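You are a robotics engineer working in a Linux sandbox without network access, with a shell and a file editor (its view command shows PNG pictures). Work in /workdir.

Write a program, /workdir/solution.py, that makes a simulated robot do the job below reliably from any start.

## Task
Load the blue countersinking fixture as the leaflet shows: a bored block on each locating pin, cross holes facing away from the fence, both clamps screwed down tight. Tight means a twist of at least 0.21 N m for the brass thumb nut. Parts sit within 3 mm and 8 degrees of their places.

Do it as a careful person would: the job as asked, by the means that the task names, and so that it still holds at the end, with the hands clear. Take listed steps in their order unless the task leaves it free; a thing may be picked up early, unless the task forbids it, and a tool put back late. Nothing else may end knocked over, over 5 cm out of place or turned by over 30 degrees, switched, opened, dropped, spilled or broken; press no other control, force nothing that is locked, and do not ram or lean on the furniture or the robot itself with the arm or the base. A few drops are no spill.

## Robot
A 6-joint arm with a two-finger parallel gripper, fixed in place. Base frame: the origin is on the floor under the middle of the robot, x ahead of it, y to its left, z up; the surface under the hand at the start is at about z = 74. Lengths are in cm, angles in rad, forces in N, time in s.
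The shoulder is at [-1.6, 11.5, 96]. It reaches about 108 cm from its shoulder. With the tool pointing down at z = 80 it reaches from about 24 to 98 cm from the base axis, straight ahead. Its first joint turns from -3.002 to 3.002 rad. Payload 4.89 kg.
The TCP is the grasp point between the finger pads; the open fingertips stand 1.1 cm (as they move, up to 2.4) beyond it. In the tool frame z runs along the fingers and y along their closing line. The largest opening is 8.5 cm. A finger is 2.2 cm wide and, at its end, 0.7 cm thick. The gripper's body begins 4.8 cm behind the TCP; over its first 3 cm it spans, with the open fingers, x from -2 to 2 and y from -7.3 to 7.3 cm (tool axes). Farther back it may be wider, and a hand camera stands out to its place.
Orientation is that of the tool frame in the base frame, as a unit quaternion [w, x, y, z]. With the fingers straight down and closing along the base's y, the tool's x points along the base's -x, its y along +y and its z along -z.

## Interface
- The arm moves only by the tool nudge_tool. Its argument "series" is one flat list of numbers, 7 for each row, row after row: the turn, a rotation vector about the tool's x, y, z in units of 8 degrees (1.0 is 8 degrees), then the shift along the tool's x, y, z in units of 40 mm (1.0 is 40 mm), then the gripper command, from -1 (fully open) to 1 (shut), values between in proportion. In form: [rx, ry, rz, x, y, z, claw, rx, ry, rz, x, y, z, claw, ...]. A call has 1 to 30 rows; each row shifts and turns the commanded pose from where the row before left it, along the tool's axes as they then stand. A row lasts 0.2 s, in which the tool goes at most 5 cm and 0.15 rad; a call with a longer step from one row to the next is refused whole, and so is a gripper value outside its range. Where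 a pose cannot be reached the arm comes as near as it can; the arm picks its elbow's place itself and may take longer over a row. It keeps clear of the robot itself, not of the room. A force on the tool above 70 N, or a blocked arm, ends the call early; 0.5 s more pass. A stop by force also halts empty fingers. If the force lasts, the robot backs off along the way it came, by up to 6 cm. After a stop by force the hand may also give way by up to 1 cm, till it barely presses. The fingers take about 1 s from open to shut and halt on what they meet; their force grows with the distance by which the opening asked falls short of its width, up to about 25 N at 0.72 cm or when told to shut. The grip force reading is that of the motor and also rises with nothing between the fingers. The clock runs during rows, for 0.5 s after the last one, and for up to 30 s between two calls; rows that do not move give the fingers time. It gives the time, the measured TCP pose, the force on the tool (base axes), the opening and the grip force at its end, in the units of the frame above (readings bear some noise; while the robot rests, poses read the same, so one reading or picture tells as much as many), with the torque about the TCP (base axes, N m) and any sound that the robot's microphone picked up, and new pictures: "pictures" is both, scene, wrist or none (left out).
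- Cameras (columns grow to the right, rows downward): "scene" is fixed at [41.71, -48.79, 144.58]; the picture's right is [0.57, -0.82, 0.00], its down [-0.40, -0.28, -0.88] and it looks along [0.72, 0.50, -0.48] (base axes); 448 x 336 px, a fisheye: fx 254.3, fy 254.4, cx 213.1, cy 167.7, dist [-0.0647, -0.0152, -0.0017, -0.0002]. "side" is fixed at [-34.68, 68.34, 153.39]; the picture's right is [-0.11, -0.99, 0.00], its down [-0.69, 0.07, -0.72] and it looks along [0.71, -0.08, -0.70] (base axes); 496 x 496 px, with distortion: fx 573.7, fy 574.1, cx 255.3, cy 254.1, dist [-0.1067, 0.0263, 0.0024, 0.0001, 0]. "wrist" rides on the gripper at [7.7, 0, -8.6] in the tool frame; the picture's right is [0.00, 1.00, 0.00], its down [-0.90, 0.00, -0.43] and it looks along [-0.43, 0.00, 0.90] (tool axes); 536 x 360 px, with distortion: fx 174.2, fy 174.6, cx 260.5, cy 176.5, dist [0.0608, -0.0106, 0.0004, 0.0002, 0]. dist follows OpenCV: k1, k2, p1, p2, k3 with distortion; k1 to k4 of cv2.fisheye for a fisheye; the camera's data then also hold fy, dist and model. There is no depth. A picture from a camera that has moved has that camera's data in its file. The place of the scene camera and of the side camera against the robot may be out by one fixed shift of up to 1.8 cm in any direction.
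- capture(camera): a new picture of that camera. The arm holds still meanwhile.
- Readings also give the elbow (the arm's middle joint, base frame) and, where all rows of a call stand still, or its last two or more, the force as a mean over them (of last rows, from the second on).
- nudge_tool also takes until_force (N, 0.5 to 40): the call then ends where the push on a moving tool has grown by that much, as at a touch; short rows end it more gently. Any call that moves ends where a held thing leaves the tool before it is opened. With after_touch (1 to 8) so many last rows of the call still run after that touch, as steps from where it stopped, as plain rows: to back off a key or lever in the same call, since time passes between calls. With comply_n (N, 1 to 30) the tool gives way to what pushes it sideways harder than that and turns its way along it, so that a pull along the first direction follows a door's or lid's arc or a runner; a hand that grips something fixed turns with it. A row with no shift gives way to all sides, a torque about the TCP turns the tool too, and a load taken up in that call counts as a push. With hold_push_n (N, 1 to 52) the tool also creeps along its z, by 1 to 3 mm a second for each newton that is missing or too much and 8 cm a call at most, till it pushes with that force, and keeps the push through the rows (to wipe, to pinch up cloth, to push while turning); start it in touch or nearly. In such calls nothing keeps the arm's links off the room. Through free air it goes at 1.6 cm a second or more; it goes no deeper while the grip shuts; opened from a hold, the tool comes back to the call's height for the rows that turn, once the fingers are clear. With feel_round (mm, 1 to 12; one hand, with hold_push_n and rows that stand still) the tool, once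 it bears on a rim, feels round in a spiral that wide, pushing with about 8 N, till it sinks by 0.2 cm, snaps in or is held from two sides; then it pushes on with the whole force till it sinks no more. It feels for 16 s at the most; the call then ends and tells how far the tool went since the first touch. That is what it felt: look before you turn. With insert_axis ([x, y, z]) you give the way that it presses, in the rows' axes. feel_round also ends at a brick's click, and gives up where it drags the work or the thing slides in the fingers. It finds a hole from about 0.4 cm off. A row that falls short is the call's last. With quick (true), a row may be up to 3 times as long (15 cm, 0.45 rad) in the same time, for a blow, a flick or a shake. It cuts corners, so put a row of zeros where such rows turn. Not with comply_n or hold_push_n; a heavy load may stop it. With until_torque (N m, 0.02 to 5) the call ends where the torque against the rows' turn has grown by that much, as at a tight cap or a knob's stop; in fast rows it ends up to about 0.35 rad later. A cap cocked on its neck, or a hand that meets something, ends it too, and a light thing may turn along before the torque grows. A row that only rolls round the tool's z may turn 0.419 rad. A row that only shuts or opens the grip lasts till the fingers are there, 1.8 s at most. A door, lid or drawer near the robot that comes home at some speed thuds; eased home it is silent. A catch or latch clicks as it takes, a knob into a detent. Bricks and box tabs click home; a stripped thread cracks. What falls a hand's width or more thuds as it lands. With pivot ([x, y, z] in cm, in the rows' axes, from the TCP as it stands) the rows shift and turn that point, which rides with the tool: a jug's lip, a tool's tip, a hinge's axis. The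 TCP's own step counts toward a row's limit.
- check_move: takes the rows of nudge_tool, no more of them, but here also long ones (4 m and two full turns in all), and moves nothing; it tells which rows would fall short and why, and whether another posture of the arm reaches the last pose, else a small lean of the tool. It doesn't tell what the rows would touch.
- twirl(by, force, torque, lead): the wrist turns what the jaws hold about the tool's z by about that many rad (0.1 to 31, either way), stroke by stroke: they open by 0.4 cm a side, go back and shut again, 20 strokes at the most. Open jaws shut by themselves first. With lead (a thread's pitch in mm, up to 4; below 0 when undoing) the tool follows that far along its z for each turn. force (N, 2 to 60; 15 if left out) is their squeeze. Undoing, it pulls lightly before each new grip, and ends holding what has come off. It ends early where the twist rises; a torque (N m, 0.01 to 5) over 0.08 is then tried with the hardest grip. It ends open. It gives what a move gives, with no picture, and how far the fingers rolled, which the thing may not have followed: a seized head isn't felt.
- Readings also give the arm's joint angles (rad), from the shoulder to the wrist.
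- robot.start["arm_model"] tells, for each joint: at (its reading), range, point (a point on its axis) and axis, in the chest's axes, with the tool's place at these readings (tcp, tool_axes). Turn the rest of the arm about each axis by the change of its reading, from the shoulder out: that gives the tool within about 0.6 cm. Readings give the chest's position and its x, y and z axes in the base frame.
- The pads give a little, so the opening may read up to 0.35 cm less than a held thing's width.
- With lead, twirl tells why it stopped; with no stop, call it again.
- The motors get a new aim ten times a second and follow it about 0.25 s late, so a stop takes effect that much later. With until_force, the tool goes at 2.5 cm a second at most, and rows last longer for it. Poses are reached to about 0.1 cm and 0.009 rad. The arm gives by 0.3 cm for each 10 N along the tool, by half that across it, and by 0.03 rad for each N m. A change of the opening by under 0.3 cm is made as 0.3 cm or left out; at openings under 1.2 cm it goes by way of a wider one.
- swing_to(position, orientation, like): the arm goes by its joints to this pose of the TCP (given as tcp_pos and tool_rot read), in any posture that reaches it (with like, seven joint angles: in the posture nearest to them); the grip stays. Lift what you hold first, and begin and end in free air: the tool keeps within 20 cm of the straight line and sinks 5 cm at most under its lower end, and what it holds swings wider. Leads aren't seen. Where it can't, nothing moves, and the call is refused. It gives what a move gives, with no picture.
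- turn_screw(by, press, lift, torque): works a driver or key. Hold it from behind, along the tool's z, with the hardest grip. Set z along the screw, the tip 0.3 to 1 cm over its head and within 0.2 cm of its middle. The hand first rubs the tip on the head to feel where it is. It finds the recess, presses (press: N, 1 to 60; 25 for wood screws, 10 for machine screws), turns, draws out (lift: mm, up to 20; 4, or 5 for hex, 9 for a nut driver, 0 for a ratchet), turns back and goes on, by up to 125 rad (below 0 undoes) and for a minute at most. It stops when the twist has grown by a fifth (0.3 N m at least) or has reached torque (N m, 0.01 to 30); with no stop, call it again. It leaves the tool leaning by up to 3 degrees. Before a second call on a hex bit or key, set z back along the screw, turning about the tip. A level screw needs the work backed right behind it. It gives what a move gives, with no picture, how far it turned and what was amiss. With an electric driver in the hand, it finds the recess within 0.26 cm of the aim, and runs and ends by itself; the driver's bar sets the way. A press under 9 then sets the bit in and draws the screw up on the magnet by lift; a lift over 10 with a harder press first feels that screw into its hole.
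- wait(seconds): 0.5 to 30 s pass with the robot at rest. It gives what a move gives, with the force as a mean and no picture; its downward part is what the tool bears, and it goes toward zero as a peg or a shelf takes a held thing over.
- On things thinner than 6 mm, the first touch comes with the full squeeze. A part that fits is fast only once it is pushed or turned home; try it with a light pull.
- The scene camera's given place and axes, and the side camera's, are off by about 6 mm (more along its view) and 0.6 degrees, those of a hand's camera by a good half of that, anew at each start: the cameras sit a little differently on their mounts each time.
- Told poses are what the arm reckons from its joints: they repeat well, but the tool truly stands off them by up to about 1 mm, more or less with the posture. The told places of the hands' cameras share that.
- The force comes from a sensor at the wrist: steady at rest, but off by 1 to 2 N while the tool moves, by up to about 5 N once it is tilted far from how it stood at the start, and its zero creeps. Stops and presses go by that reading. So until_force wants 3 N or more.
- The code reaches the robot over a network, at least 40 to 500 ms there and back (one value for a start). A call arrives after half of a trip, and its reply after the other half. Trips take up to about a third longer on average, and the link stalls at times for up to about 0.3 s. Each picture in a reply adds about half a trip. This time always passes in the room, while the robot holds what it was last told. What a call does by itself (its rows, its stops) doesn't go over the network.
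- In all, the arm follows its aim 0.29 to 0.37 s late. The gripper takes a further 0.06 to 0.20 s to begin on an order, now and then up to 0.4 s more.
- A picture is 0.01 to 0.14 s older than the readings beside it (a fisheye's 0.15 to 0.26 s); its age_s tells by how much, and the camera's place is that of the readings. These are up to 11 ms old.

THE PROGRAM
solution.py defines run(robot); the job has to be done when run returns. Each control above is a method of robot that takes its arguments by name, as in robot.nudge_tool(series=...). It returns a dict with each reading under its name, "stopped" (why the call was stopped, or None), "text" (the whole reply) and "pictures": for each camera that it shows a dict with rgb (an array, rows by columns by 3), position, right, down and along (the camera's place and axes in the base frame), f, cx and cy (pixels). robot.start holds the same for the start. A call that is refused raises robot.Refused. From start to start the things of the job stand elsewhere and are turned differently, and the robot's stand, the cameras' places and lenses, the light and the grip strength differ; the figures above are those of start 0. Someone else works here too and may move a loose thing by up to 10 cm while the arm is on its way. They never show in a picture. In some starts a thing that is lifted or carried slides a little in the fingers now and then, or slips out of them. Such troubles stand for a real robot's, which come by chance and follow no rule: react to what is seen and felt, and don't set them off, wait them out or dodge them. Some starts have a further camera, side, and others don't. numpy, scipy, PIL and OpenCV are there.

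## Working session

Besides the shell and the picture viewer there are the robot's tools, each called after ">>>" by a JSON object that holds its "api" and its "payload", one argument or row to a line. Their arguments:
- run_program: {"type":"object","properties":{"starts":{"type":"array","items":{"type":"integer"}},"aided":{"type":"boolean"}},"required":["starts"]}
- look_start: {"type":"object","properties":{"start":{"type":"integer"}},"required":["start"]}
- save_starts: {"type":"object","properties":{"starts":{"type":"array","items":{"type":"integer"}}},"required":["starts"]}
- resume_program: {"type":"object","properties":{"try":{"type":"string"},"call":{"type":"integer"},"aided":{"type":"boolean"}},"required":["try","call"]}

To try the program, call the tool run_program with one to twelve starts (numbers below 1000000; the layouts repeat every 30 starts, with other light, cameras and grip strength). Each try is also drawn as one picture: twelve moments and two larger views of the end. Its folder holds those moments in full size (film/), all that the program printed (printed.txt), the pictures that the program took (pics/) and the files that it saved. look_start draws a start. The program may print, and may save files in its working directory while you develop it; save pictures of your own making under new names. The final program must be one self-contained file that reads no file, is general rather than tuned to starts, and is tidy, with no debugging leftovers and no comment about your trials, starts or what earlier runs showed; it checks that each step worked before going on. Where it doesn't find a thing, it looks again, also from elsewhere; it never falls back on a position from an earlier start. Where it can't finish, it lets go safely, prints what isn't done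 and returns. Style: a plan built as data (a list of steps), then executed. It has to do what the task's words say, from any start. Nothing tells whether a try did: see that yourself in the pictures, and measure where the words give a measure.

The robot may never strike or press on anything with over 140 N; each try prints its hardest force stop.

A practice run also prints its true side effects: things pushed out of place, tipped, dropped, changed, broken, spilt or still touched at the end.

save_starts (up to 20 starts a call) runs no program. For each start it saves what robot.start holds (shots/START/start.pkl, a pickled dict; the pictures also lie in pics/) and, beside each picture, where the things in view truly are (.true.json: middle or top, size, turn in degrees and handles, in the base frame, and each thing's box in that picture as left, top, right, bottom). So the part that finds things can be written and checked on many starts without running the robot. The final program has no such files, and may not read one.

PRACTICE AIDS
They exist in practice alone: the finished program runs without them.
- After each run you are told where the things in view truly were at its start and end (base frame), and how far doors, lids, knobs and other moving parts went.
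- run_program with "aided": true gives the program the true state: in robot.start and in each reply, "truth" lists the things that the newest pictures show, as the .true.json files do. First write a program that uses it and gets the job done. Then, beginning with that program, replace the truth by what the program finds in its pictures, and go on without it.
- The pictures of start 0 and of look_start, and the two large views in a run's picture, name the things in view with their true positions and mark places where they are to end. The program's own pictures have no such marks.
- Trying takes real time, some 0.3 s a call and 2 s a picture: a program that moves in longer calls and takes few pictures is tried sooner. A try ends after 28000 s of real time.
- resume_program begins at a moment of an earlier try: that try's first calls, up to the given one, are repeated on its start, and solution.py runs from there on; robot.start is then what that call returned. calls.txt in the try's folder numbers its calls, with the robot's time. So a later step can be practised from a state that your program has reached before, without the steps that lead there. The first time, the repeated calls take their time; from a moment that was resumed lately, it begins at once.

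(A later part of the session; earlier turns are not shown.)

```bash
cd /workdir && cat build.sh && wc -l src/*.py && cat src/10_head.py src/20_arm.py
```

```text
cd /workdir; cat src/*.py > tmp/lib.py; cat src/*.py dev/recorder.py > solution.py; python3 -c "import solution"; python3 -m pyflakes tmp/lib.py 2>/dev/null; wc -l tmp/lib.py
  160 src/10_head.py
  192 src/20_arm.py
  195 src/30_camera.py
  294 src/40_parts.py
  220 src/50_plan.py
  482 src/60_job.py
 1543 total
"""Load the countersinking fixture: pins, blocks, clamps, washers, thumb nuts.

Everything is found with the wrist camera, whose mount is first calibrated on
the four holes of the fixture.  Lengths are in cm, angles in rad, forces in N.
"""
import contextlib
import itertools
import math
from dataclasses import dataclass, replace
from functools import cached_property, lru_cache

import cv2
import numpy as np
from scipy.optimize import least_squares
from scipy.spatial.transform import Rotation

UP = np.array([0.0, 0.0, 1.0])
BENCH_GUESS = 74.0

# The fixture's frame lies on the bench under its middle: x along the holes, y toward the fence.
HOLES_X = (-10.6, -3.8, 3.8, 10.6)
STUDS_X = (-7.2, 7.2)
HOLE_RADIUS = 0.5
PLATE_TOP = 2.2
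STUD_TOP = 9.2


class Trouble(Exception):
    """An attempt went wrong."""


# --------------------------------------------------------------------------- geometry

def wrap(angle, period=2 * math.pi):
    return (angle + period / 2) % period - period / 2


def heading(yaw):
    return np.array([math.cos(yaw), math.sin(yaw), 0.0])


def turn(rotvec):
    return Rotation.from_rotvec(rotvec).as_matrix()


def rotvec_of(matrix):
    return Rotation.from_matrix(matrix).as_rotvec()


def apart(a, b):
    """Distance in the plane of the bench."""
    return math.hypot(a[0] - b[0], a[1] - b[1])


def box(x0, x1, y0, y1, z0, z1):
    return np.array(list(itertools.product((x0, x1), (y0, y1), (z0, z1))))


def ring(radius, z, count=24):
    angles = np.arange(count) * 2 * math.pi / count
    return np.c_[radius * np.cos(angles), radius * np.sin(angles), np.full(count, z)]


def lathe(*profile):
    """A round solid from (radius, z) pairs."""
    return np.concatenate([ring(radius, z) for radius, z in profile])


def disc(radius):
    """A round mask; the radius is in cells."""
    rows, columns = np.ogrid[-int(radius):int(radius) + 1, -int(radius):int(radius) + 1]
    return (np.hypot(rows, columns) <= radius + 0.3).astype(np.uint8)


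def paint(mask, pixels, value=1):
    """Fill the convex hull of some pixels."""
    hull = cv2.convexHull(np.round(pixels * 8).astype(np.int32))
    cv2.fillConvexPoly(mask, hull, value, shift=3)


def grid(centre, across, up, half_across, half_up, step):
    """Points of a plane patch as a picture: columns run along `across`, rows along `up`."""
    a = np.arange(-round(half_across / step), round(half_across / step) + 1) * step
    b = np.arange(-round(half_up / step), round(half_up / step) + 1) * step
    return centre + a[None, :, None] * across + b[:, None, None] * up


def level_grid(centre, half, step):
    return grid(centre, heading(0), heading(math.pi / 2), half, half, step)


@dataclass(frozen=True)
class Frame:
    """A place and an orientation."""
    pos: np.ndarray
    rot: np.ndarray

    @classmethod
    def level(cls, pos, yaw):
        return cls(np.array(pos, float), turn(UP * yaw))

    @property
    def yaw(self):
        return math.atan2(self.rot[1, 0], self.rot[0, 0])

    @property
    def tilt(self):
        return math.acos(np.clip(self.rot[2, 2], -1, 1))

    def at(self, x, y, z):
        return self.world(np.array([x, y, z], float))

    def world(self, points):
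        return points @ self.rot.T + self.pos

    def local(self, points):
        return (points - self.pos) @ self.rot

    def times(self, other):
        return Frame(self.world(other.pos), self.rot @ other.rot)

    def inverse(self):
        return Frame(-self.pos @ self.rot, self.rot.T)

    def moved(self, step):
        """Shifted by step[:3] and turned about its own origin by step[3:]."""
        return Frame(self.pos + step[:3], turn(step[3:]) @ self.rot)


@dataclass(frozen=True)
class Pose:
    """A pose of the tool with a level closing line.

    The wrist camera looks toward `yaw`; `lean` swings the fingers that way.
    """
    pos: np.ndarray
    yaw: float
    lean: float = 0.0

    @classmethod
    def of(cls, frame):
        closing, fingers = frame.rot[:, 1], frame.rot[:, 2]
        yaw = math.atan2(-closing[0], closing[1])
        return cls(frame.pos, yaw, math.atan2(fingers @ heading(yaw), -fingers[2]))

    @cached_property
    def frame(self):
        ahead, sin, cos = heading(self.yaw), math.sin(self.lean), math.cos(self.lean)
        axes = -cos * ahead - sin * UP, heading(self.yaw + math.pi / 2), sin * ahead - cos * UP
        return Frame(self.pos, np.array(axes).T)

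    def shifted(self, by):
        return replace(self, pos=self.pos + by)

    def raised(self, by):
        return self.shifted(UP * by)

    def at_height(self, z):
        return self.raised(z - self.pos[2])


# --------------------------------------------------------------------------- arm and hand

FULL_OPENING = 8.5


def fingertip(opening):
    """How far the fingertips stand beyond the TCP; the fingers swing on parallel links."""
    return math.sqrt(5.715 ** 2 - (opening / 2 - 0.65) ** 2) - 3.31


def finger_solids(opening):
    """The two fingers as convex solids in the tool frame."""
    y, z = opening / 2, fingertip(opening)
    right = [box(-1.1, 1.1, y, y + 0.75, z - 3.9, z),
             box(-0.8, 0.8, y + 0.7, y + 1.45, z - 3.9, z - 0.7),
             np.r_[box(-1.4, 1.4, y, y + 1.5, z - 4.0, z - 3.8),
                   box(-1.9, 1.9, y, y + 3.2, z - 5.6, z - 4.6)],
             np.r_[box(-1.4, 1.4, y + 1.6, y + 3.2, z - 5.6, z - 4.6),
                   box(-1.4, 1.4, 5.4, 7.1, -9.6, -7.4)],
             np.r_[box(-1.95, 1.95, y, y + 1.5, z - 5.6, z - 4.6),
                   box(-1.95, 1.95, 0.6, 2.0, -8.6, -7.4)]]
    return right + [solid * [1, -1, 1] for solid in right]


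PALM = np.r_[box(-1.9, 1.9, -2.3, 2.3, -6.0, -5.4), ring(4.2, -8.6, 12)]
BODY = [PALM, np.r_[ring(4.2, -8.6, 12), ring(4.6, -15, 12)], np.r_[ring(4.6, -15, 12), ring(5.5, -28, 12)],
        box(-5.4, 0, -2.5, 2.5, -13, -8), box(4, 10.1, -1.6, 1.6, -12, -8.1)]


def filled(solids, spacing):
    """Points all over some convex solids."""
    points = np.concatenate([np.linspace(a, b, math.ceil(np.linalg.norm(b - a) / spacing) + 2)
                             for solid in solids for a, b in itertools.combinations(solid, 2)])
    points = np.concatenate([*solids, points])
    return points[np.unique(np.round(points / spacing), axis=0, return_index=True)[1]]


@lru_cache(maxsize=None)
def hand_points(*openings):
    """Points of the hand in the tool frame, with its fingers at each of the openings."""
    fingers = [solid for opening in openings for solid in finger_solids(opening)]
    return np.concatenate([*fingers, filled(fingers, 0.6), body_points()])


@lru_cache(maxsize=None)
def body_points():
    return filled(BODY, 1.5)


class Arm:
    """Moves the tool in the base frame.

    The robot takes steps relative to its commanded pose, which it never tells.  That pose is
    tracked here, and a small Kalman filter corrects it from the readings.
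    """
    REACH_NOISE = np.array([0.045] * 3 + [0.0035] * 3)

    def __init__(self, robot):
        self.robot = robot
        self.reading = robot.start
        self.grip = -1.0
        model = robot.start["arm_model"]
        point, axis = np.array(model["point"]), np.array(model["axis"])
        self.base = point[0] + robot.start["chest position"]
        self.stretch = sum(np.linalg.norm(np.cross(b - a, axis[1]))
                           for a, b in ((point[1], point[3]), (point[3], point[4])))
        self.side_offset = (point[6] - point[0]) @ axis[1]
        self.wrist_link = abs((point[6] - point[4]) @ axis[5])
        self.tool_length = abs((model["tcp"] - point[5]) @ axis[6])
        self.resync()

    @property
    def tool(self):
        w, x, y, z = self.reading["tool_rot"]
        return Frame(np.array(self.reading["tcp_pos"], float),
                     Rotation.from_quat([x, y, z, w]).as_matrix())

    @property
    def opening(self):
        return self.reading["width"]

    @property
    def pose(self):
        """The commanded pose."""
        return Pose.of(self.aim)

    def resync(self):
        self.aim = self.tool
        self.doubt = np.diag(self.REACH_NOISE ** 2)

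    def bearing(self, pose):
        """The first joint's angle at a pose, and the wrist's place from the shoulder."""
        wrist = pose.pos - self.tool_length * pose.frame.rot[:, 2] - self.base
        radius = max(math.hypot(*wrist[:2]), self.side_offset)
        return math.atan2(wrist[1], wrist[0]) - math.asin(self.side_offset / radius), wrist

    def roll(self, pose):
        return wrap(pose.yaw - self.bearing(pose)[0])

    def can_reach(self, pose):
        bearing, wrist = self.bearing(pose)
        rot = pose.frame.rot
        link = np.cross(rot[:, 2], heading(bearing + math.pi / 2))
        link /= np.linalg.norm(link)
        forearm_end = wrist - self.wrist_link * link
        distance = math.hypot(forearm_end @ heading(bearing), forearm_end[2])
        last_joint = math.atan2(rot[:, 1] @ link, -rot[:, 0] @ link)
        return (24 < distance < self.stretch - 0.6 and abs(last_joint) < 2.9 and abs(bearing) < 1.8
                and self.base[2] + forearm_end[2] > BENCH_GUESS + 15)

    def within_reach(self, pose):
        """The pose, drawn in toward the robot as far as it has to be."""
        inward = -heading(math.atan2(*(pose.pos - self.base)[1::-1]))
        nearer = (pose.shifted(inward * by) for by in range(30))
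        return next(filter(self.can_reach, nearer), pose)

    def path(self, start, goal, step):
        """Poses from start to goal, turning the way round that the last joint allows."""
        swing = wrap(self.bearing(goal)[0] - self.bearing(start)[0])
        by_yaw = swing + self.roll(goal) - self.roll(start)
        by_lean = goal.lean - start.lean
        count = math.ceil(max(np.linalg.norm(goal.pos - start.pos) / step,
                              math.hypot(by_yaw, by_lean) / 0.135, 1e-6))
        return [Pose(start.pos + share * (goal.pos - start.pos), start.yaw + share * by_yaw,
                     start.lean + share * by_lean) for share in np.arange(1, count + 1) / count]

    def move(self, *goals, step=4.0, opening=None, rest=0, picture=False, **options):
        """Go from goal to goal in straight lines; returns why the move stopped early, or None."""
        if opening is not None:
            self.grip = float(np.clip(1 - 2 * opening / FULL_OPENING, -1, 1))
        poses = [self.pose]
        for goal in goals:
            poses += poses[-1:] * (len(poses) > 1) + self.path(poses[-1], goal, step)
        frames = [pose.frame for pose in poses[1:]] or [self.aim]
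        frames += frames[-1:] * rest
        while frames:
            chunk, frames = frames[:30], frames[30:]
            if picture and not frames:
                options["pictures"] = "wrist"
            stopped = self.send(chunk, **options)
            if stopped:
                return stopped
        return None

    def twist(self, centre, angle, rows, **options):
        """Turn the hand clockwise about the upright through a point."""
        turns = [turn(-UP * angle * share) for share in np.arange(1, rows + 1) / rows]
        return self.send([Frame(centre + by @ (self.aim.pos - centre), by @ self.aim.rot)
                          for by in turns], **options)

    def send(self, frames, **options):
        start, series = self.aim, []
        for before, after in zip([start] + frames, frames):
            series += [*rotvec_of(before.rot.T @ after.rot) / math.radians(8),
                       *before.local(after.pos) / 4.0, self.grip]
        try:
            self.reading = self.robot.nudge_tool(series=[float(v) for v in series], **options)
        except self.robot.Refused as refusal:
            raise Trouble(f"a move was refused: {refusal}") from refusal
        stopped = self.reading["stopped"] or next(
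            (key for key in self.reading if key.startswith("out of reach")), None)
        if stopped and "on the row's line" in stopped and np.allclose(
                start.rot, frames[-1].rot, atol=0.01):
            line = frames[-1].pos - start.pos
            line /= max(np.linalg.norm(line), 1e-9)
            self.aim = Frame(start.pos + line * (line @ (self.tool.pos - start.pos)), frames[-1].rot)
            self.doubt[:3, :3] += np.outer(line, line) * 0.05 ** 2
        elif stopped or "hold_push_n" in options or "comply_n" in options:
            self.resync()
        else:
            self.aim = frames[-1]
            if np.linalg.norm(self.aim.pos - start.pos) > 2.0 and "until_force" not in options:
                self.correct(self.aim.pos - start.pos)
        return stopped

    def correct(self, way):
        """Learn from where a free move ended how the commanded pose differs from the tracked one."""
        spread = np.eye(6)
        spread[:3, 3:] = np.cross(np.eye(3), way).T
        self.doubt = spread @ self.doubt @ spread.T + np.diag((self.REACH_NOISE / 30) ** 2)
        tool = self.tool
        miss = np.r_[tool.pos - self.aim.pos, rotvec_of(tool.rot @ self.aim.rot.T)]
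        noise = np.diag(self.REACH_NOISE ** 2)
        if miss @ np.linalg.solve(self.doubt + noise, miss) > 60:
            self.resync()
            return
        gain = self.doubt @ np.linalg.inv(self.doubt + noise)
        change = gain @ miss
        self.aim = Frame(self.aim.pos + change[:3], turn(change[3:]) @ self.aim.rot)
        self.doubt -= gain @ self.doubt
```

```bash
cd /workdir && cat src/50_plan.py
```

```text
# --------------------------------------------------------------------------- room to move

CELL = 0.25
MAP_HALF = np.array([54.0, 36.0])
MARGINS = (0.25, 0.5, 0.75, 1.25, 2.0)
MARGIN_COST = {0.25: 3.0, 0.5: 1.2, 0.75: 0.5, 1.25: 0.15, 2.0: 0.0, 0: math.inf}


def chart(fixture, views, known):
    """Maps in the fixture's frame: heights of whatever is not a known thing, and bare bench."""
    points = grid(fixture.pos, fixture.rot[:, 0], fixture.rot[:, 1], *MAP_HALF, 2 * CELL)
    solids = [solid for thing in known for solid in thing.solids]
    benches = [cv2.morphologyEx(view.stains["wood"] | view.stains["green"], cv2.MORPH_OPEN, disc(2))
               for view in views]
    bare = taken = np.zeros(points.shape[:2], bool)
    for view, bench in zip(views, benches):
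        share, seen = view.sample(points, bench)
        bare = bare | (seen & (share > 127))
        taken = taken | view.sample(points, bench, cv2.dilate(view.outline(solids), disc(4)))[1]
    taken = (taken & ~bare & (np.cumsum(bare, axis=0) > 0)).astype(np.uint8)
    for thing in known[1:]:
        paint(taken, (fixture.local(np.concatenate(thing.solids))[:, :2] + MAP_HALF) / (2 * CELL), 0)
    taken = cv2.morphologyEx(taken, cv2.MORPH_OPEN, np.ones((3, 3), np.uint8)) > 0
    heights, solid = np.zeros(taken.shape, np.float32), taken
    for z in (1.5, 3, 5, 8, 11, 14, 18, 22, 28):
        heights[solid] = z
        for view, bench in zip(views, benches):
            share, seen = view.sample(points + UP * z, bench)
            solid = solid & ~(seen & (share > 127))
    # What begins a little behind the fixture and runs on is a leaflet, and those lean back.
    across = np.linspace(-MAP_HALF[1], MAP_HALF[1], len(heights))[:, None]
    foot = np.maximum.accumulate(np.where(taken, -MAP_HALF[1], across), axis=0)
    heights = np.where((9 < foot) & (foot < 20), np.minimum(heights, 1 + 2.1 * (across - foot)), heights)
    size = tuple(np.round(2 * MAP_HALF / CELL).astype(int) + 1)
    return [cv2.resize(image.astype(np.float32), size, interpolation=cv2.INTER_NEAREST)
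            for image in (heights, bare)]


class Room:
    """A height map of the bench, to keep the hand clear of what stands on it."""

    def __init__(self, fixture, heights, things):
        self.fixture, self.heights = fixture, heights.copy()
        solids = [fixture.local(solid) for thing in things for solid in thing.solids]
        for solid in solids:
            footprint = np.zeros_like(heights)
            paint(footprint, (solid[:, :2] + MAP_HALF) / CELL, solid[:, 2].max())
            np.maximum(self.heights, footprint, out=self.heights)
        self.grown = [cv2.dilate(self.heights, disc(margin / CELL)) for margin in MARGINS]

    def cells(self, points):
        """Map indices of some points, and their heights over the bench."""
        local = self.fixture.local(points)
        columns, rows = np.round(np.clip(local[:, :2] + MAP_HALF, 0, 2 * MAP_HALF) / CELL).astype(int).T
        return (rows, columns), local[:, 2]

    @cached_property
    def space(self):
        """How far each cell is from anything that stands on the bench."""
        return cv2.distanceTransform((self.heights == 0).astype(np.uint8), cv2.DIST_L2, 5) * CELL

    def height_at(self, point):
        return self.heights[self.cells(point[None])[0]][0]

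    def margin(self, points):
        """The widest of the margins by which the points stay clear sideways, or 0."""
        cells, z = self.cells(points)
        return max((margin for margin, grown in zip(MARGINS, self.grown) if (z > grown[cells]).all()),
                   default=0)

    def headroom(self, points):
        cells, z = self.cells(points)
        return (z - self.grown[-2][cells]).min()

    def sees(self, eye, target):
        cells, z = self.cells(np.linspace(eye, target, 80))
        return (z > self.heights[cells]).all()


# --------------------------------------------------------------------------- ways to grip and put

LEAN_RANGE = (-0.96, 0.7)
HOVER = 5.0


@dataclass(frozen=True)
class Grip:
    """A way to hold a part: the tool's frame in that of the part."""
    tool: Frame
    width: float
    upright: bool  # it holds the part as it must be held to be fitted
    opening: float = 0.0

    def pose(self, part):
        return Pose.of(part.frame.times(self.tool))

    @property
    def release(self):
        return self.width + 0.7


def grips(part):
    """All ways to take a part between the fingers, with a level closing line."""
    kind, up = part.kind, part.frame.rot[2]
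    yaws = np.arange(0, 2 * math.pi - 0.01, math.pi / (2 if kind.symmetry or not part.stands else 12))
    for yaw, lean in itertools.product(yaws, np.arange(-28, 29) * 0.11):
        rot = Pose(np.zeros(3), yaw, lean).frame.rot
        world = Frame(part.pos, part.frame.rot @ rot)
        if abs(world.rot[2, 1]) > 0.05 or not LEAN_RANGE[0] < Pose.of(world).lean < LEAN_RANGE[1]:
            continue
        upright, tips = abs(lean) < kind.max_lean + 0.01, []
        if upright:
            tips = [UP * (kind.tips + 1.1 * abs(math.sin(lean))) + heading(yaw) * np.clip(2 * lean, -0.6, 0.6)]
        elif part.frame.tilt > 0.1:
            places = itertools.product((0, 1.1, -1.1), (0, 0.65, -0.65))
            for along, aside in places if kind is PIN else [(0, 0)]:
                tip = UP * along + rot @ [aside, 0, 0.35]
                lowest = kind.height_at(up) + tip @ up - 1.1 * abs(world.rot[2, 0])
                tips.append(tip + up * max(0.0, 0.15 - lowest))
        for tip in tips:
            x, y, z = Frame(tip, rot).local(kind.cloud).T
            pinched, passed = y[(np.abs(x) < 0.9) & (z < -0.15)], y[(np.abs(x) < 1.3) & (z < 0.05)]
            if len(pinched) and np.ptp(passed) - np.ptp(pinched) < 0.15:
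                width = round(np.ptp(passed), 1)
                yield Grip(Frame(tip - rot[:, 2] * fingertip(width), rot), width, upright)


def holding(grip, up, yaw, place):
    """The pose with this yaw that has the held part at `place`, with its direction `up` upward."""
    inward = grip.tool.inverse()
    up = inward.rot @ up
    pose = Pose(np.zeros(3), yaw, math.atan2(-up[0], -up[2]))
    return pose.shifted(place - pose.frame.rot @ inward.pos)


def in_hand(part, grip, tool):
    return replace(part, frame=tool.times(grip.tool.inverse()))


class Planner:
    """Weighs poses by reach, by room around the hand and by how far they lean."""

    def __init__(self, arm, room):
        self.arm, self.room = arm, room

    def cost(self, pose, *openings):
        if not (LEAN_RANGE[0] < pose.lean < LEAN_RANGE[1]
                and self.arm.can_reach(pose) and self.arm.can_reach(pose.raised(HOVER))):
            return math.inf
        margin = self.room.margin(pose.frame.world(hand_points(*openings)))
        return MARGIN_COST[margin] + 2 * abs(pose.lean) + 0.1 * abs(self.arm.roll(pose))

    def picks(self, part):
        """The grips that can be had, as (cost, grip), cheapest first."""
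        options = []
        for grip in grips(part):
            pose = grip.pose(part)
            cost, opening = min((self.cost(pose, grip.width, grip.width + gap) + extra, grip.width + gap)
                                for gap, extra in ((1.6, 0.0), (0.8, 0.6)))
            if cost < math.inf:
                cost += 2 * (not self.room.sees(pose.raised(HOVER).frame.world(CAMERA_PLACE), part.pos))
                cost += 0 if grip.upright else abs(grip.tool.inverse().pos[0])
                options.append((cost, replace(grip, opening=opening)))
        return sorted(options, key=lambda option: option[0])

    def fitting(self, part, grip, seat):
        """The best pose that has a held part on its seat, as (cost, pose)."""
        kind, offset = part.kind, Pose.of(grip.tool).yaw
        if not grip.upright or kind is BLOCK and not part.faced:
            return math.inf, None
        if kind is NUT:
            poses = [holding(grip, UP, self.arm.bearing(Pose(seat.pos, 0))[0] + STROKE / 2, seat.pos)]
            poses = [pose for pose in poses if abs(pose.lean) < 0.1]
        else:
            spins = {BLOCK: 1, CLAMP: 2}.get(kind, 24)
            poses = [holding(grip, UP, seat.yaw + offset + spin * 2 * math.pi / spins, seat.pos)
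                     for spin in range(spins)]
        options = [(self.cost(pose.raised(0.1), grip.width, grip.release), pose) for pose in poses]
        return min([(math.inf, None)] + options, key=lambda option: option[0])

    def setting_down(self, part, grip, spots):
        """The best pose that has a held part on a free spot, as near upright as can be."""
        best = math.inf, None
        for rest in part.kind.rests:
            lean = holding(grip, rest, 0, np.zeros(3)).lean
            if abs(rest @ grip.tool.rot[:, 1]) > 0.1 or not LEAN_RANGE[0] < lean < LEAN_RANGE[1]:
                continue
            for (rank, spot), yaw in itertools.product(enumerate(spots), np.arange(8) * math.pi / 4):
                pose = holding(grip, rest, yaw, spot + UP * part.kind.height_at(rest))
                cost = self.cost(pose.raised(0.5), grip.width, grip.width + 1.6)
                cost += 8 + 6 * math.acos(rest[2]) + 0.3 * rank
                if cost < best[0]:
                    best = cost, pose
        return best

    def sliding(self, part):
        """How shut fingertips can press on a hemmed-in part and slide it clear, as (pose, shift).

        What lies on a round side rolls under the fingertips, and soon out from under them.
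        """
        room, points = self.room, part.frame.world(part.kind.cloud)
        top = points[points[:, 2] > points[:, 2].max() - 0.1].mean(0)
        rolls = not (part.stands or part.kind.symmetry)
        shifts = []
        for way in ring(1.0, 0.0, 16):
            lengths = np.arange(0, 2.1 if rolls else 4.1, 0.5)
            gaps = [room.space[room.cells(points + way * length)[0]] for length in lengths]
            if all((gap == 0).sum() <= (gaps[0] == 0).sum() for gap in gaps):
                shifts += [(min(gap.min(), 2.5) - 0.15 * length, way, length)
                           for gap, length in zip(gaps, lengths) if length > 1.6]
        options = [(math.inf, None)]
        for gain, way, length in sorted(shifts, key=lambda shift: -shift[0])[:5]:
            for yaw, lean, aside in itertools.product(np.arange(12) * math.pi / 6, (0, 0.3), (0, 0.4, 0.8)):
                pose, edge = Pose(np.zeros(3), yaw, lean), np.array([1.1 * (lean > 0), 0, fingertip(0)])
                pose = pose.shifted(top + way * aside - pose.frame.world(edge))
                cost = max(self.cost(pose.shifted(way * by), 0) for by in (0, length / 2, length))
                cost += 2 * aside - 3 * gain - 2 * rolls * abs(heading(yaw) @ way)
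                options.append((cost, (pose, way * length)))
        return min(options, key=lambda option: option[0])[1]
```

```bash
cd /workdir && cat src/60_job.py
```

```text
# --------------------------------------------------------------------------- the job

STROKE = 5.2         # how far the wrist turns a nut in one go
NUT_OPENING = 4.4
TIGHT_ENOUGH = (0.29, 0.28, 0.26, 0.24)  # N m; the lower ones are for fingers that slip sooner
ATTEMPTS = 8
FLOORS = (0.0, 2.1, 6.6)  # where a part can come to lie: bench, plate or stand, fitted blocks

# Survey stations in the fixture's frame, as (x, y, z, lean); the sets are used in turn.
STATIONS = (
    ((0, -8, 19.5, 0), (24, -8, 19.5, 0), (27, 7, 19.5, 0.25),
     (0, 7, 19.5, 0.25), (-27, 7, 19.5, 0.25), (-24, -8, 19.5, 0)),
    ((11, -13, 18, 0), (34, -10, 18, 0), (36, 7, 20, 0.25), (12, 5, 18, 0.1),
     (-12, 5, 18, 0.1), (-34, 4, 20, 0.25), (-36, -11, 18, 0), (-11, -13, 18, 0)),
)


@dataclass(frozen=True)
class Step:
    """An action of the job, on the part of a kind that belongs at x along the fixture.

    The part's middle ends at height z, `entry` below where it first meets its hole, pin or stud.
    """
    action: str
    kind: Kind
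    x: float = 0.0
    z: float = 0.0
    entry: float = 0.0

    def __str__(self):
        return f"{self.action} the {self.kind.name}" + (f" at {self.x:+.1f} cm" if self.x else "")


PLAN = [Step("locate", FIXTURE),
        *(Step("fit", PIN, x, 2.6, 1.5) for x in HOLES_X),
        *(Step("fit", BLOCK, x, 4.8, 1.7) for x in HOLES_X),
        *(Step("fit", CLAMP, x, 7.2, 3.4) for x in STUDS_X),
        *(Step("fit", WASHER, x, 8.05, 1.4) for x in STUDS_X),
        *(Step("start", NUT, x, 10.1, 0.2) for x in STUDS_X),
        *(Step("tighten", NUT, x, 9.4) for x in STUDS_X)]


class Job:
    def __init__(self, robot):
        self.arm = Arm(robot)
        self.mount = np.zeros(6)
        self.fixture = None
        self.fitted, self.loose, self.views = {}, [], []
        self.heights = self.bare = np.zeros(np.round(2 * MAP_HALF[::-1] / CELL).astype(int) + 1, np.float32)
        self.held = None  # (part, grip)

    # ---- moving and looking

    def go(self, *goals, **options):
        stopped = self.arm.move(*goals, **options)
        if stopped:
            raise Trouble(f"the arm was stopped: {stopped}")

    def things(self, but=None):
        return [Part(FIXTURE, self.fixture)] + [
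            part for part in (*self.fitted.values(), *self.loose) if part is not but]

    def room(self, but=None):
        return Room(self.fixture, self.heights, self.things(but))

    def route(self, goal, opening=None):
        """Poses that lead up, over whatever is in the way, and down to the goal."""
        arm, room = self.arm, self.room()
        points = hand_points(round(arm.opening, 1), round(opening or arm.opening, 1))
        if self.held:
            points = np.r_[points, self.held[1].tool.local(self.held[0].kind.points)]
        for z in np.arange(max(arm.pose.pos[2], goal.pos[2]), self.fixture.pos[2] + 36, 1.5):
            vias = [arm.within_reach(pose.at_height(z)) for pose in (arm.pose, goal)]
            swept = (pose.frame.world(points) for pose in vias[:1] + arm.path(*vias, 2.0))
            if all(room.headroom(hand) > 1.2 and hand[:, 2].min() > self.fixture.pos[2] + 4.7
                   for hand in swept):
                return *vias, goal
        raise Trouble("there is no clear way for the hand")

    def look(self, *goals, opening=None):
        self.go(*goals, opening=opening, rest=2, picture=True)
        return View(self.arm.reading, self.mount)

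    def look_from(self, goal, opening=None):
        return self.look(*self.route(goal, opening), opening=opening)

    def station(self, x, y, z, lean=0.0, yaw=0.0):
        """A pose given in the fixture's frame; with yaw 0 the camera faces the fence."""
        return self.arm.within_reach(Pose(self.fixture.at(x, y, z), self.fixture.yaw + math.pi / 2 + yaw, lean))

    # ---- finding things

    def find_fixture(self):
        """Sweep the wrist camera over the benches until it shows a blue bar with four holes."""
        arm, height = self.arm, BENCH_GUESS + 32

        def bearing_of(point):
            return math.atan2(*(point - arm.base)[1::-1])

        def outlook(bearing, radius):
            return Pose(np.r_[(arm.base + radius * heading(bearing))[:2], height], bearing)

        first = bearing_of(arm.pose.pos)
        bearings = sorted(np.arange(-3, 4) * 0.55, key=lambda bearing: abs(bearing - first))
        for radius, bearing in itertools.product((55, 72), bearings):
            now = bearing_of(arm.pose.pos)
            arc = np.linspace(now, bearing, math.ceil(abs(bearing - now) / 0.6) + 1)[1:]
            view = self.look(arm.pose.at_height(height), *(outlook(b, radius) for b in arc))
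            for bar, _ in blue_bars(view, BENCH_GUESS)[:2]:
                for z in (height, height - 10):
                    outward = bearing_of(bar.pos)
                    yaw = outward + wrap(bar.yaw + math.pi / 2 - outward, math.pi)
                    view = self.look(arm.within_reach(Pose(np.r_[bar.pos[:2], z], yaw)))
                    bar = next((other for other, length in blue_bars(view, BENCH_GUESS)
                                if length > 24 and apart(other.pos, bar.pos) < 16), None)
                    if bar is None:
                        break
                self.fixture = bar and fixture_in(view, bar)
                if self.fixture:
                    return
                self.go(arm.pose.at_height(height))
        raise Trouble("the fixture was not found")

    def calibrate(self):
        """Fix the camera's mount and the fixture's place, by its holes and a touch on its plate."""
        stations = ((0, -1, 20), (0, 0, 15), (0, -4, 15, 0.45), (0, -1, 15, -0.35),
                    (-3, -3, 16, 0, math.pi / 2), (3, -3, 16, 0, -math.pi / 2))
        views = [self.look(self.station(*station)) for station in stations]
        self.mount, self.fixture = calibrate(views, self.fixture, self.mount)
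        touch = self.station(0, -1.5, PLATE_TOP + fingertip(0))
        self.go(touch.raised(10), opening=0)
        self.go(touch.raised(1.5), until_force=5)
        touched = self.arm.move(touch.raised(-0.8), step=0.12, until_force=4)
        error = self.arm.tool.pos[2] - touch.pos[2]
        if touched and abs(error) < 0.5:
            self.mount, self.fixture = calibrate(views, self.fixture, self.mount, self.fixture.pos[2] + error)
        self.go(touch.raised(10))

    def survey(self, wanted=None, thorough=False):
        """Find all loose things anew; look from more places while none of the wanted kind shows."""
        self.views = []
        for stations in STATIONS:
            self.views += [self.look_from(self.station(*station), FULL_OPENING) for station in stations]
            if thorough and stations is not STATIONS[-1]:
                continue
            self.take_stock()
            if wanted is None or any(part.kind is wanted for part in self.loose):
                return
        raise Trouble(f"no loose {wanted.name} is in sight")

    def take_stock(self):
        self.loose = []
        for floor, kind in itertools.product(FLOORS, (STAND, BLOCK, CLAMP, NUT, PIN, WASHER)):
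            self.loose += self.find_all(kind, floor)
        self.heights, self.bare = chart(self.fixture, self.views, self.things())

    def find_all(self, kind, floor):
        """The parts of a kind, not yet accounted for, that lie on a face about that high."""
        others, found = self.things(), []
        missing = kind.count - sum(thing.kind is kind for thing in others)
        if not missing or floor and kind is STAND:
            return []
        ground = Room(self.fixture, 0 * self.heights, [
            thing for thing in others if thing.kind in (FIXTURE, STAND) or thing not in self.loose])
        for spot in candidates(kind, self.views, self.fixture.pos + UP * floor, 52):
            x, y, _ = self.fixture.local(spot)
            height = ground.height_at(spot)
            if abs(x) < 46 and abs(y) < 30 and abs(height - floor) < 0.3:
                part = locate(kind, spot + UP * (height - floor), self.views, others)
                if part and part.match > (0.4 if floor else 0.25) and all(
                        np.linalg.norm(part.pos - other.pos) > 2
                        for other in found + others if other.kind not in (FIXTURE, STAND)):
                    found.append(part)
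        return sorted(found, key=lambda part: -part.match)[:missing]

    def find_cross_hole(self, block):
        """Look at a block's sides until it is clear which has the hole, and turn its frame to match."""
        others, room = self.things(but=block), self.room(but=block)
        planner, evidence = Planner(self.arm, self.room()), np.full(4, np.nan)
        normals = [block.frame.rot @ heading(side * math.pi / 2) for side in range(4)]

        def shows(pose, side):
            eye, middle = pose.frame.world(CAMERA_PLACE), block.pos + 2.2 * normals[side]
            return ((eye - middle) @ normals[side] > 0.47 * np.linalg.norm(eye - middle)
                    and room.sees(eye, middle - UP))

        outlooks = []
        for around, back, aside, lean, z in itertools.product(
                np.arange(8) * math.pi / 4, (16, 13), (0, 1.1, -1.1), (0.4,), (13, 17)):
            yaw = block.frame.yaw + around + aside
            pose = Pose(np.zeros(3), yaw, lean * (aside == 0))
            eye = block.pos - heading(yaw - aside) * back * z / 13 + UP * z
            pose = pose.shifted(eye - pose.frame.world(CAMERA_PLACE))
            cost = planner.cost(pose.raised(-1.5), 5.8)
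            if cost < 2:
                outlooks.append((cost + 0.02 * apart(pose.pos, self.arm.pose.pos), pose))
        views = self.views
        for _ in range(5):
            for view in views:
                evidence = np.fmax(evidence, cross_hole_evidence(block, view, others))
            blank = evidence < 0.1
            if (evidence > 0.22).sum() == 1 or blank.sum() == 3:
                side = np.argmax(evidence > 0.22) if (evidence > 0.22).any() else np.argmin(blank)
                block.frame = block.frame.moved(np.r_[0, 0, 0, UP * (side + 1) * math.pi / 2])
                block.faced = True
                return
            gains = [sum(shows(pose, side) for side in np.nonzero(~blank)[0]) - 0.3 * cost
                     for cost, pose in outlooks]
            if max(gains, default=0) <= 0:
                return
            views = [self.look_from(outlooks.pop(np.argmax(gains))[1], 5.8)]

    def confirm(self, part, view):
        """Check in a new picture that a loose part is still there, and refine its place."""
        others = self.things(but=part)
        seen = match_shape(part.kind, [part.frame], [view], others, search=0.8)
        if seen is None:
            return
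        if seen.match < 0.55 or apart(seen.pos, part.pos) > 0.5:
            raise Trouble(f"the {part.kind.name} is no longer where it was")
        views = [view] + (best_views(self.views, part.pos, 2) if not part.stands else [])
        seen, edges = fit_edges(seen, views, others, ON_A_LEVEL)
        if edges < 0.3 or abs(wrap(seen.frame.yaw - part.frame.yaw)) > 0.2 and part.kind.symmetry:
            raise Trouble(f"the {part.kind.name} no longer lies as it did")
        part.frame = seen.frame

    # ---- choosing

    def free_spots(self, but=None):
        """Roomy spots of bare bench in front of the fixture, best first."""
        room = self.room(but)
        bench = cv2.morphologyEx(self.bare, cv2.MORPH_CLOSE, disc(4 / CELL))
        space = np.minimum(room.space, CELL * cv2.distanceTransform(bench.astype(np.uint8), cv2.DIST_L2, 5))
        local = grid(np.zeros(3), heading(0), heading(math.pi / 2), *MAP_HALF, CELL)
        merit = np.minimum(space, 7) - 0.03 * np.linalg.norm(local - [0, -10, 0], axis=2)
        merit[(local[..., 1] > 2) | (np.abs(local[..., 0]) > 28)] = 0
        spots = []
        for _ in range(4):
            best = np.unravel_index(merit.argmax(), merit.shape)
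            if merit[best] > 2.5 or not spots:
                spots.append(self.fixture.world(local[best]))
            merit[np.linalg.norm(local - local[best], axis=2) < 6] = 0
        return spots

    def best_grip(self, part, seat):
        """The cheapest way to take a part straight to the seat or, failing that, to a free spot."""
        planner = Planner(self.arm, self.room(but=part))
        picks, best = planner.picks(part), (math.inf, None)
        for cost, grip in picks:
            if cost < best[0]:
                best = min(best, (cost + planner.fitting(part, grip, seat)[0], grip), key=lambda b: b[0])
        if best[0] > 8:
            spots = self.free_spots(but=part)
            for cost, grip in picks[:16]:
                best = min(best, (cost + planner.setting_down(part, grip, spots)[0], grip), key=lambda b: b[0])
        return best

    def ease(self, part):
        """How hard a part is to pick up and stand upright; the least goes first."""
        picks = Planner(self.arm, self.room(but=part)).picks(part)
        return picks[0][0] + part.frame.tilt if picks else math.inf

    # ---- handling

    def pick(self, part, grip):
        self.confirm(part, self.look_from(grip.pose(part).raised(HOVER), grip.opening))
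        pose = grip.pose(part)
        self.go(pose.raised(HOVER - 1), pose, step=0.5, until_force=5)
        self.arm.move(opening=0, picture=True)
        if abs(self.arm.opening - grip.width) > 0.35:
            raise Trouble(f"the {part.kind.name} was not gripped")
        held = Frame(self.arm.tool.local(part.pos) * [1, 0, 1], grip.tool.rot.T)
        self.held = part, replace(grip, tool=held.inverse())
        self.loose.remove(part)

    def check_hold(self, view):
        """See how far the held part has slid down in the fingers."""
        part, grip = self.held
        if abs(self.arm.opening - grip.width) > 0.35:
            raise Trouble(f"the {part.kind.name} has slipped")
        tool = self.arm.tool
        part, down = in_hand(part, grip, tool), np.r_[-UP, 0, 0, 0]
        fits = [(*fit_edges(replace(part, frame=part.frame.moved(slide * down)), [view], [],
                            np.array([0.3 * down])), slide) for slide in (0, 0.35, 0.7, 1.05)]
        seen = max(fits, key=lambda fit: fit[1] - 0.15 * fit[2])[0]
        self.held = self.held[0], replace(grip, tool=seen.frame.inverse().times(tool))

    def let_go(self, opening):
        self.arm.move(opening=opening)
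        self.held = None

    def rise(self, by=HOVER):
        self.go(self.arm.within_reach(self.arm.pose.raised(by)), step=2)

    def set_down(self):
        part, grip = self.held
        _, pose = Planner(self.arm, self.room()).setting_down(part, grip, self.free_spots())
        if pose is None:
            raise Trouble(f"there is no place to put the {part.kind.name} down")
        self.go(*self.route(pose.raised(HOVER)))
        self.arm.move(pose.raised(1.5), step=0.5, until_force=5)
        self.arm.move(pose.raised(-0.6), step=0.1, until_force=3)
        self.let_go(grip.width + 1.6)
        self.rise()

    def slide_clear(self, part):
        """Press on a part that the fingers cannot get round, and slide it into the open."""
        plan = Planner(self.arm, self.room(but=part)).sliding(part)
        if plan is None:
            raise Trouble(f"the hand cannot get at the {part.kind.name}")
        pose, shift = plan
        self.go(*self.route(pose.raised(HOVER), 0), opening=0)
        self.go(pose.raised(0.8), step=0.5, until_force=5)
        if self.arm.move(pose.raised(-0.4), step=0.1, until_force=4):
            self.arm.move(self.arm.pose.shifted(shift), step=0.25, hold_push_n=8)
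        self.rise()

    def fetch(self, step):
        """Get a part into the hand the way it has to be held; some need putting down in between."""
        seat = self.seat(step)
        for _ in range(8):
            if not any(part.kind is step.kind for part in self.loose):
                self.survey(step.kind)
            part = min((part for part in self.loose if part.kind is step.kind), key=self.ease)
            if part.kind is BLOCK and part.stands and not part.faced:
                self.find_cross_hole(part)
            _, grip = self.best_grip(part, seat)
            if grip is None:
                self.slide_clear(part)
            else:
                self.pick(part, grip)
                if Planner(self.arm, self.room()).fitting(*self.held, seat)[1]:
                    return
                self.set_down()
            self.survey()
        raise Trouble(f"the {step.kind.name} cannot be turned the right way")

    def lower_onto(self, step):
        """Carry the held part over its seat and lower it; returns the pose that has it seated."""
        seat = self.seat(step)
        _, pose = Planner(self.arm, self.room()).fitting(*self.held, seat)
        self.check_hold(self.look_from(pose.raised(step.entry + 2.0)))
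        pose = holding(self.held[1], UP, pose.yaw, seat.pos)
        if not self.arm.move(pose.raised(step.entry + 0.4), step=0.4, until_force=5):
            self.press_to(pose)
        return pose

    def press_to(self, pose, force=6):
        self.arm.move(self.arm.pose.at_height(pose.pos[2] - 0.8), step=0.15, until_force=force)

    def feel_for_hole(self):
        down = -self.arm.aim.rot[2]
        self.arm.move(rest=3, hold_push_n=8, feel_round=4, insert_axis=[float(v) for v in down])

    def regrip(self, pose):
        """Open the fingers, turn back round a nut, and grip it again."""
        arm = self.arm
        arm.move(opening=NUT_OPENING)
        self.go(replace(pose, yaw=arm.pose.yaw))
        arm.twist(pose.pos, arm.roll(arm.pose) - arm.roll(pose), 14)
        arm.move(pose, opening=0)
        if abs(arm.opening - 2 * NUT.radius) > 0.35:
            raise Trouble("the thumb nut was not gripped")

    # ---- the actions of the plan

    def locate(self, _):
        self.find_fixture()
        self.calibrate()
        self.survey()

    def fit(self, step):
        self.fetch(step)
        pose = self.lower_onto(step)

        def stuck():
            return self.arm.opening > 0.5 and self.arm.tool.pos[2] > pose.pos[2] + 0.6

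        for _ in range(2):
            if stuck():
                self.feel_for_hole()
                self.press_to(pose, 8)
        if stuck():
            raise Trouble(f"the {step.kind.name} does not go on")
        self.let_go(self.held[1].release)
        self.rise(HOVER + step.entry)

    def start(self, step):
        """Turn a nut on its stud until a light pull shows that the thread holds it."""
        arm = self.arm
        self.fetch(step)
        pose = self.lower_onto(step)
        for _ in range(3):
            arm.twist(self.seat(step).pos, STROKE, 26, hold_push_n=5, until_torque=0.15)
            touching = arm.pose
            if arm.move(touching.raised(0.5), step=0.1, until_force=4) and arm.opening > 2:
                arm.move(touching, step=0.1)
                self.let_go(NUT_OPENING)
                self.rise()
                return
            if arm.opening < 2:
                break
            self.go(replace(touching.raised(0.5), yaw=pose.yaw))
            self.press_to(pose, 5)
            self.feel_for_hole()
        raise Trouble("the thumb nut does not take the thread")

    def tighten(self, step):
        """Run a nut down stroke by stroke, then turn it slowly until the twist is high enough."""
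        arm, centre = self.arm, self.seat(step).pos
        pose = Pose(centre + UP * (NUT.tips + 0.1 + fingertip(2 * NUT.radius)), 0)
        pose = replace(pose, yaw=arm.bearing(pose)[0] + STROKE / 2)
        self.go(*self.route(pose.raised(HOVER), NUT_OPENING), opening=NUT_OPENING)
        self.go(pose, step=0.5, until_force=5)
        for _ in range(12):
            self.regrip(pose)
            if arm.twist(centre, STROKE, 15, until_torque=0.12):
                break
        for torque in TIGHT_ENOUGH:
            self.regrip(pose)
            if "torque grew" in (arm.twist(centre, 0.9, 30, until_torque=torque) or ""):
                self.let_go(NUT_OPENING)
                self.rise()
                return
        raise Trouble("the thumb nut does not get tight")

    # ---- checking and recovering

    def seat(self, step):
        return Frame(self.fixture.at(step.x, 0, step.z), self.fixture.rot)

    def inspect(self, step):
        """Look at the step's seat from in front, and note the part as fitted if it is there."""
        part = Part(step.kind, self.seat(step))
        view = self.look_from(self.station(step.x, -3, 13, 0.3))
        others = [thing for thing in self.things()
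                  if thing.kind is not step.kind or apart(thing.pos, part.pos) > 1]
        if not sits(part, view, others):
            return False
        self.fitted[step.kind, step.x] = part
        return True

    def withdraw(self):
        """Get the hand clear of everything, and put down what it still holds."""
        if self.arm.opening < 0.5:
            self.held = None
        if not self.held:
            self.arm.move(opening=min(self.arm.opening + 0.8, FULL_OPENING))
        self.arm.move(self.arm.pose.raised(HOVER), step=2)
        if self.held:
            self.set_down()

    def complete(self, step):
        """Carry out a step and check it; after any trouble, look round and try again."""
        for attempt in range(ATTEMPTS):
            try:
                if attempt:
                    self.withdraw()
                if attempt and step.entry:
                    if self.inspect(step):
                        return
                    self.survey(step.kind, thorough=attempt > 2)
                getattr(self, step.action)(step)
                if step.kind is FIXTURE or self.inspect(step):
                    return
                raise Trouble(f"the {step.kind.name} is not seen on its seat")
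            except Trouble as trouble:
                print(f"Trying to {step}: {trouble}")
        raise Trouble(f"could not {step}")


def run(robot):
    job, steps = Job(robot), list(PLAN)
    try:
        while steps:
            job.complete(steps[0])
            steps.pop(0)
    except Trouble as trouble:
        print(f"Stopped: {trouble}. Not done: {'; '.join(map(str, steps))}.")
    with contextlib.suppress(Trouble):
        job.withdraw()
```

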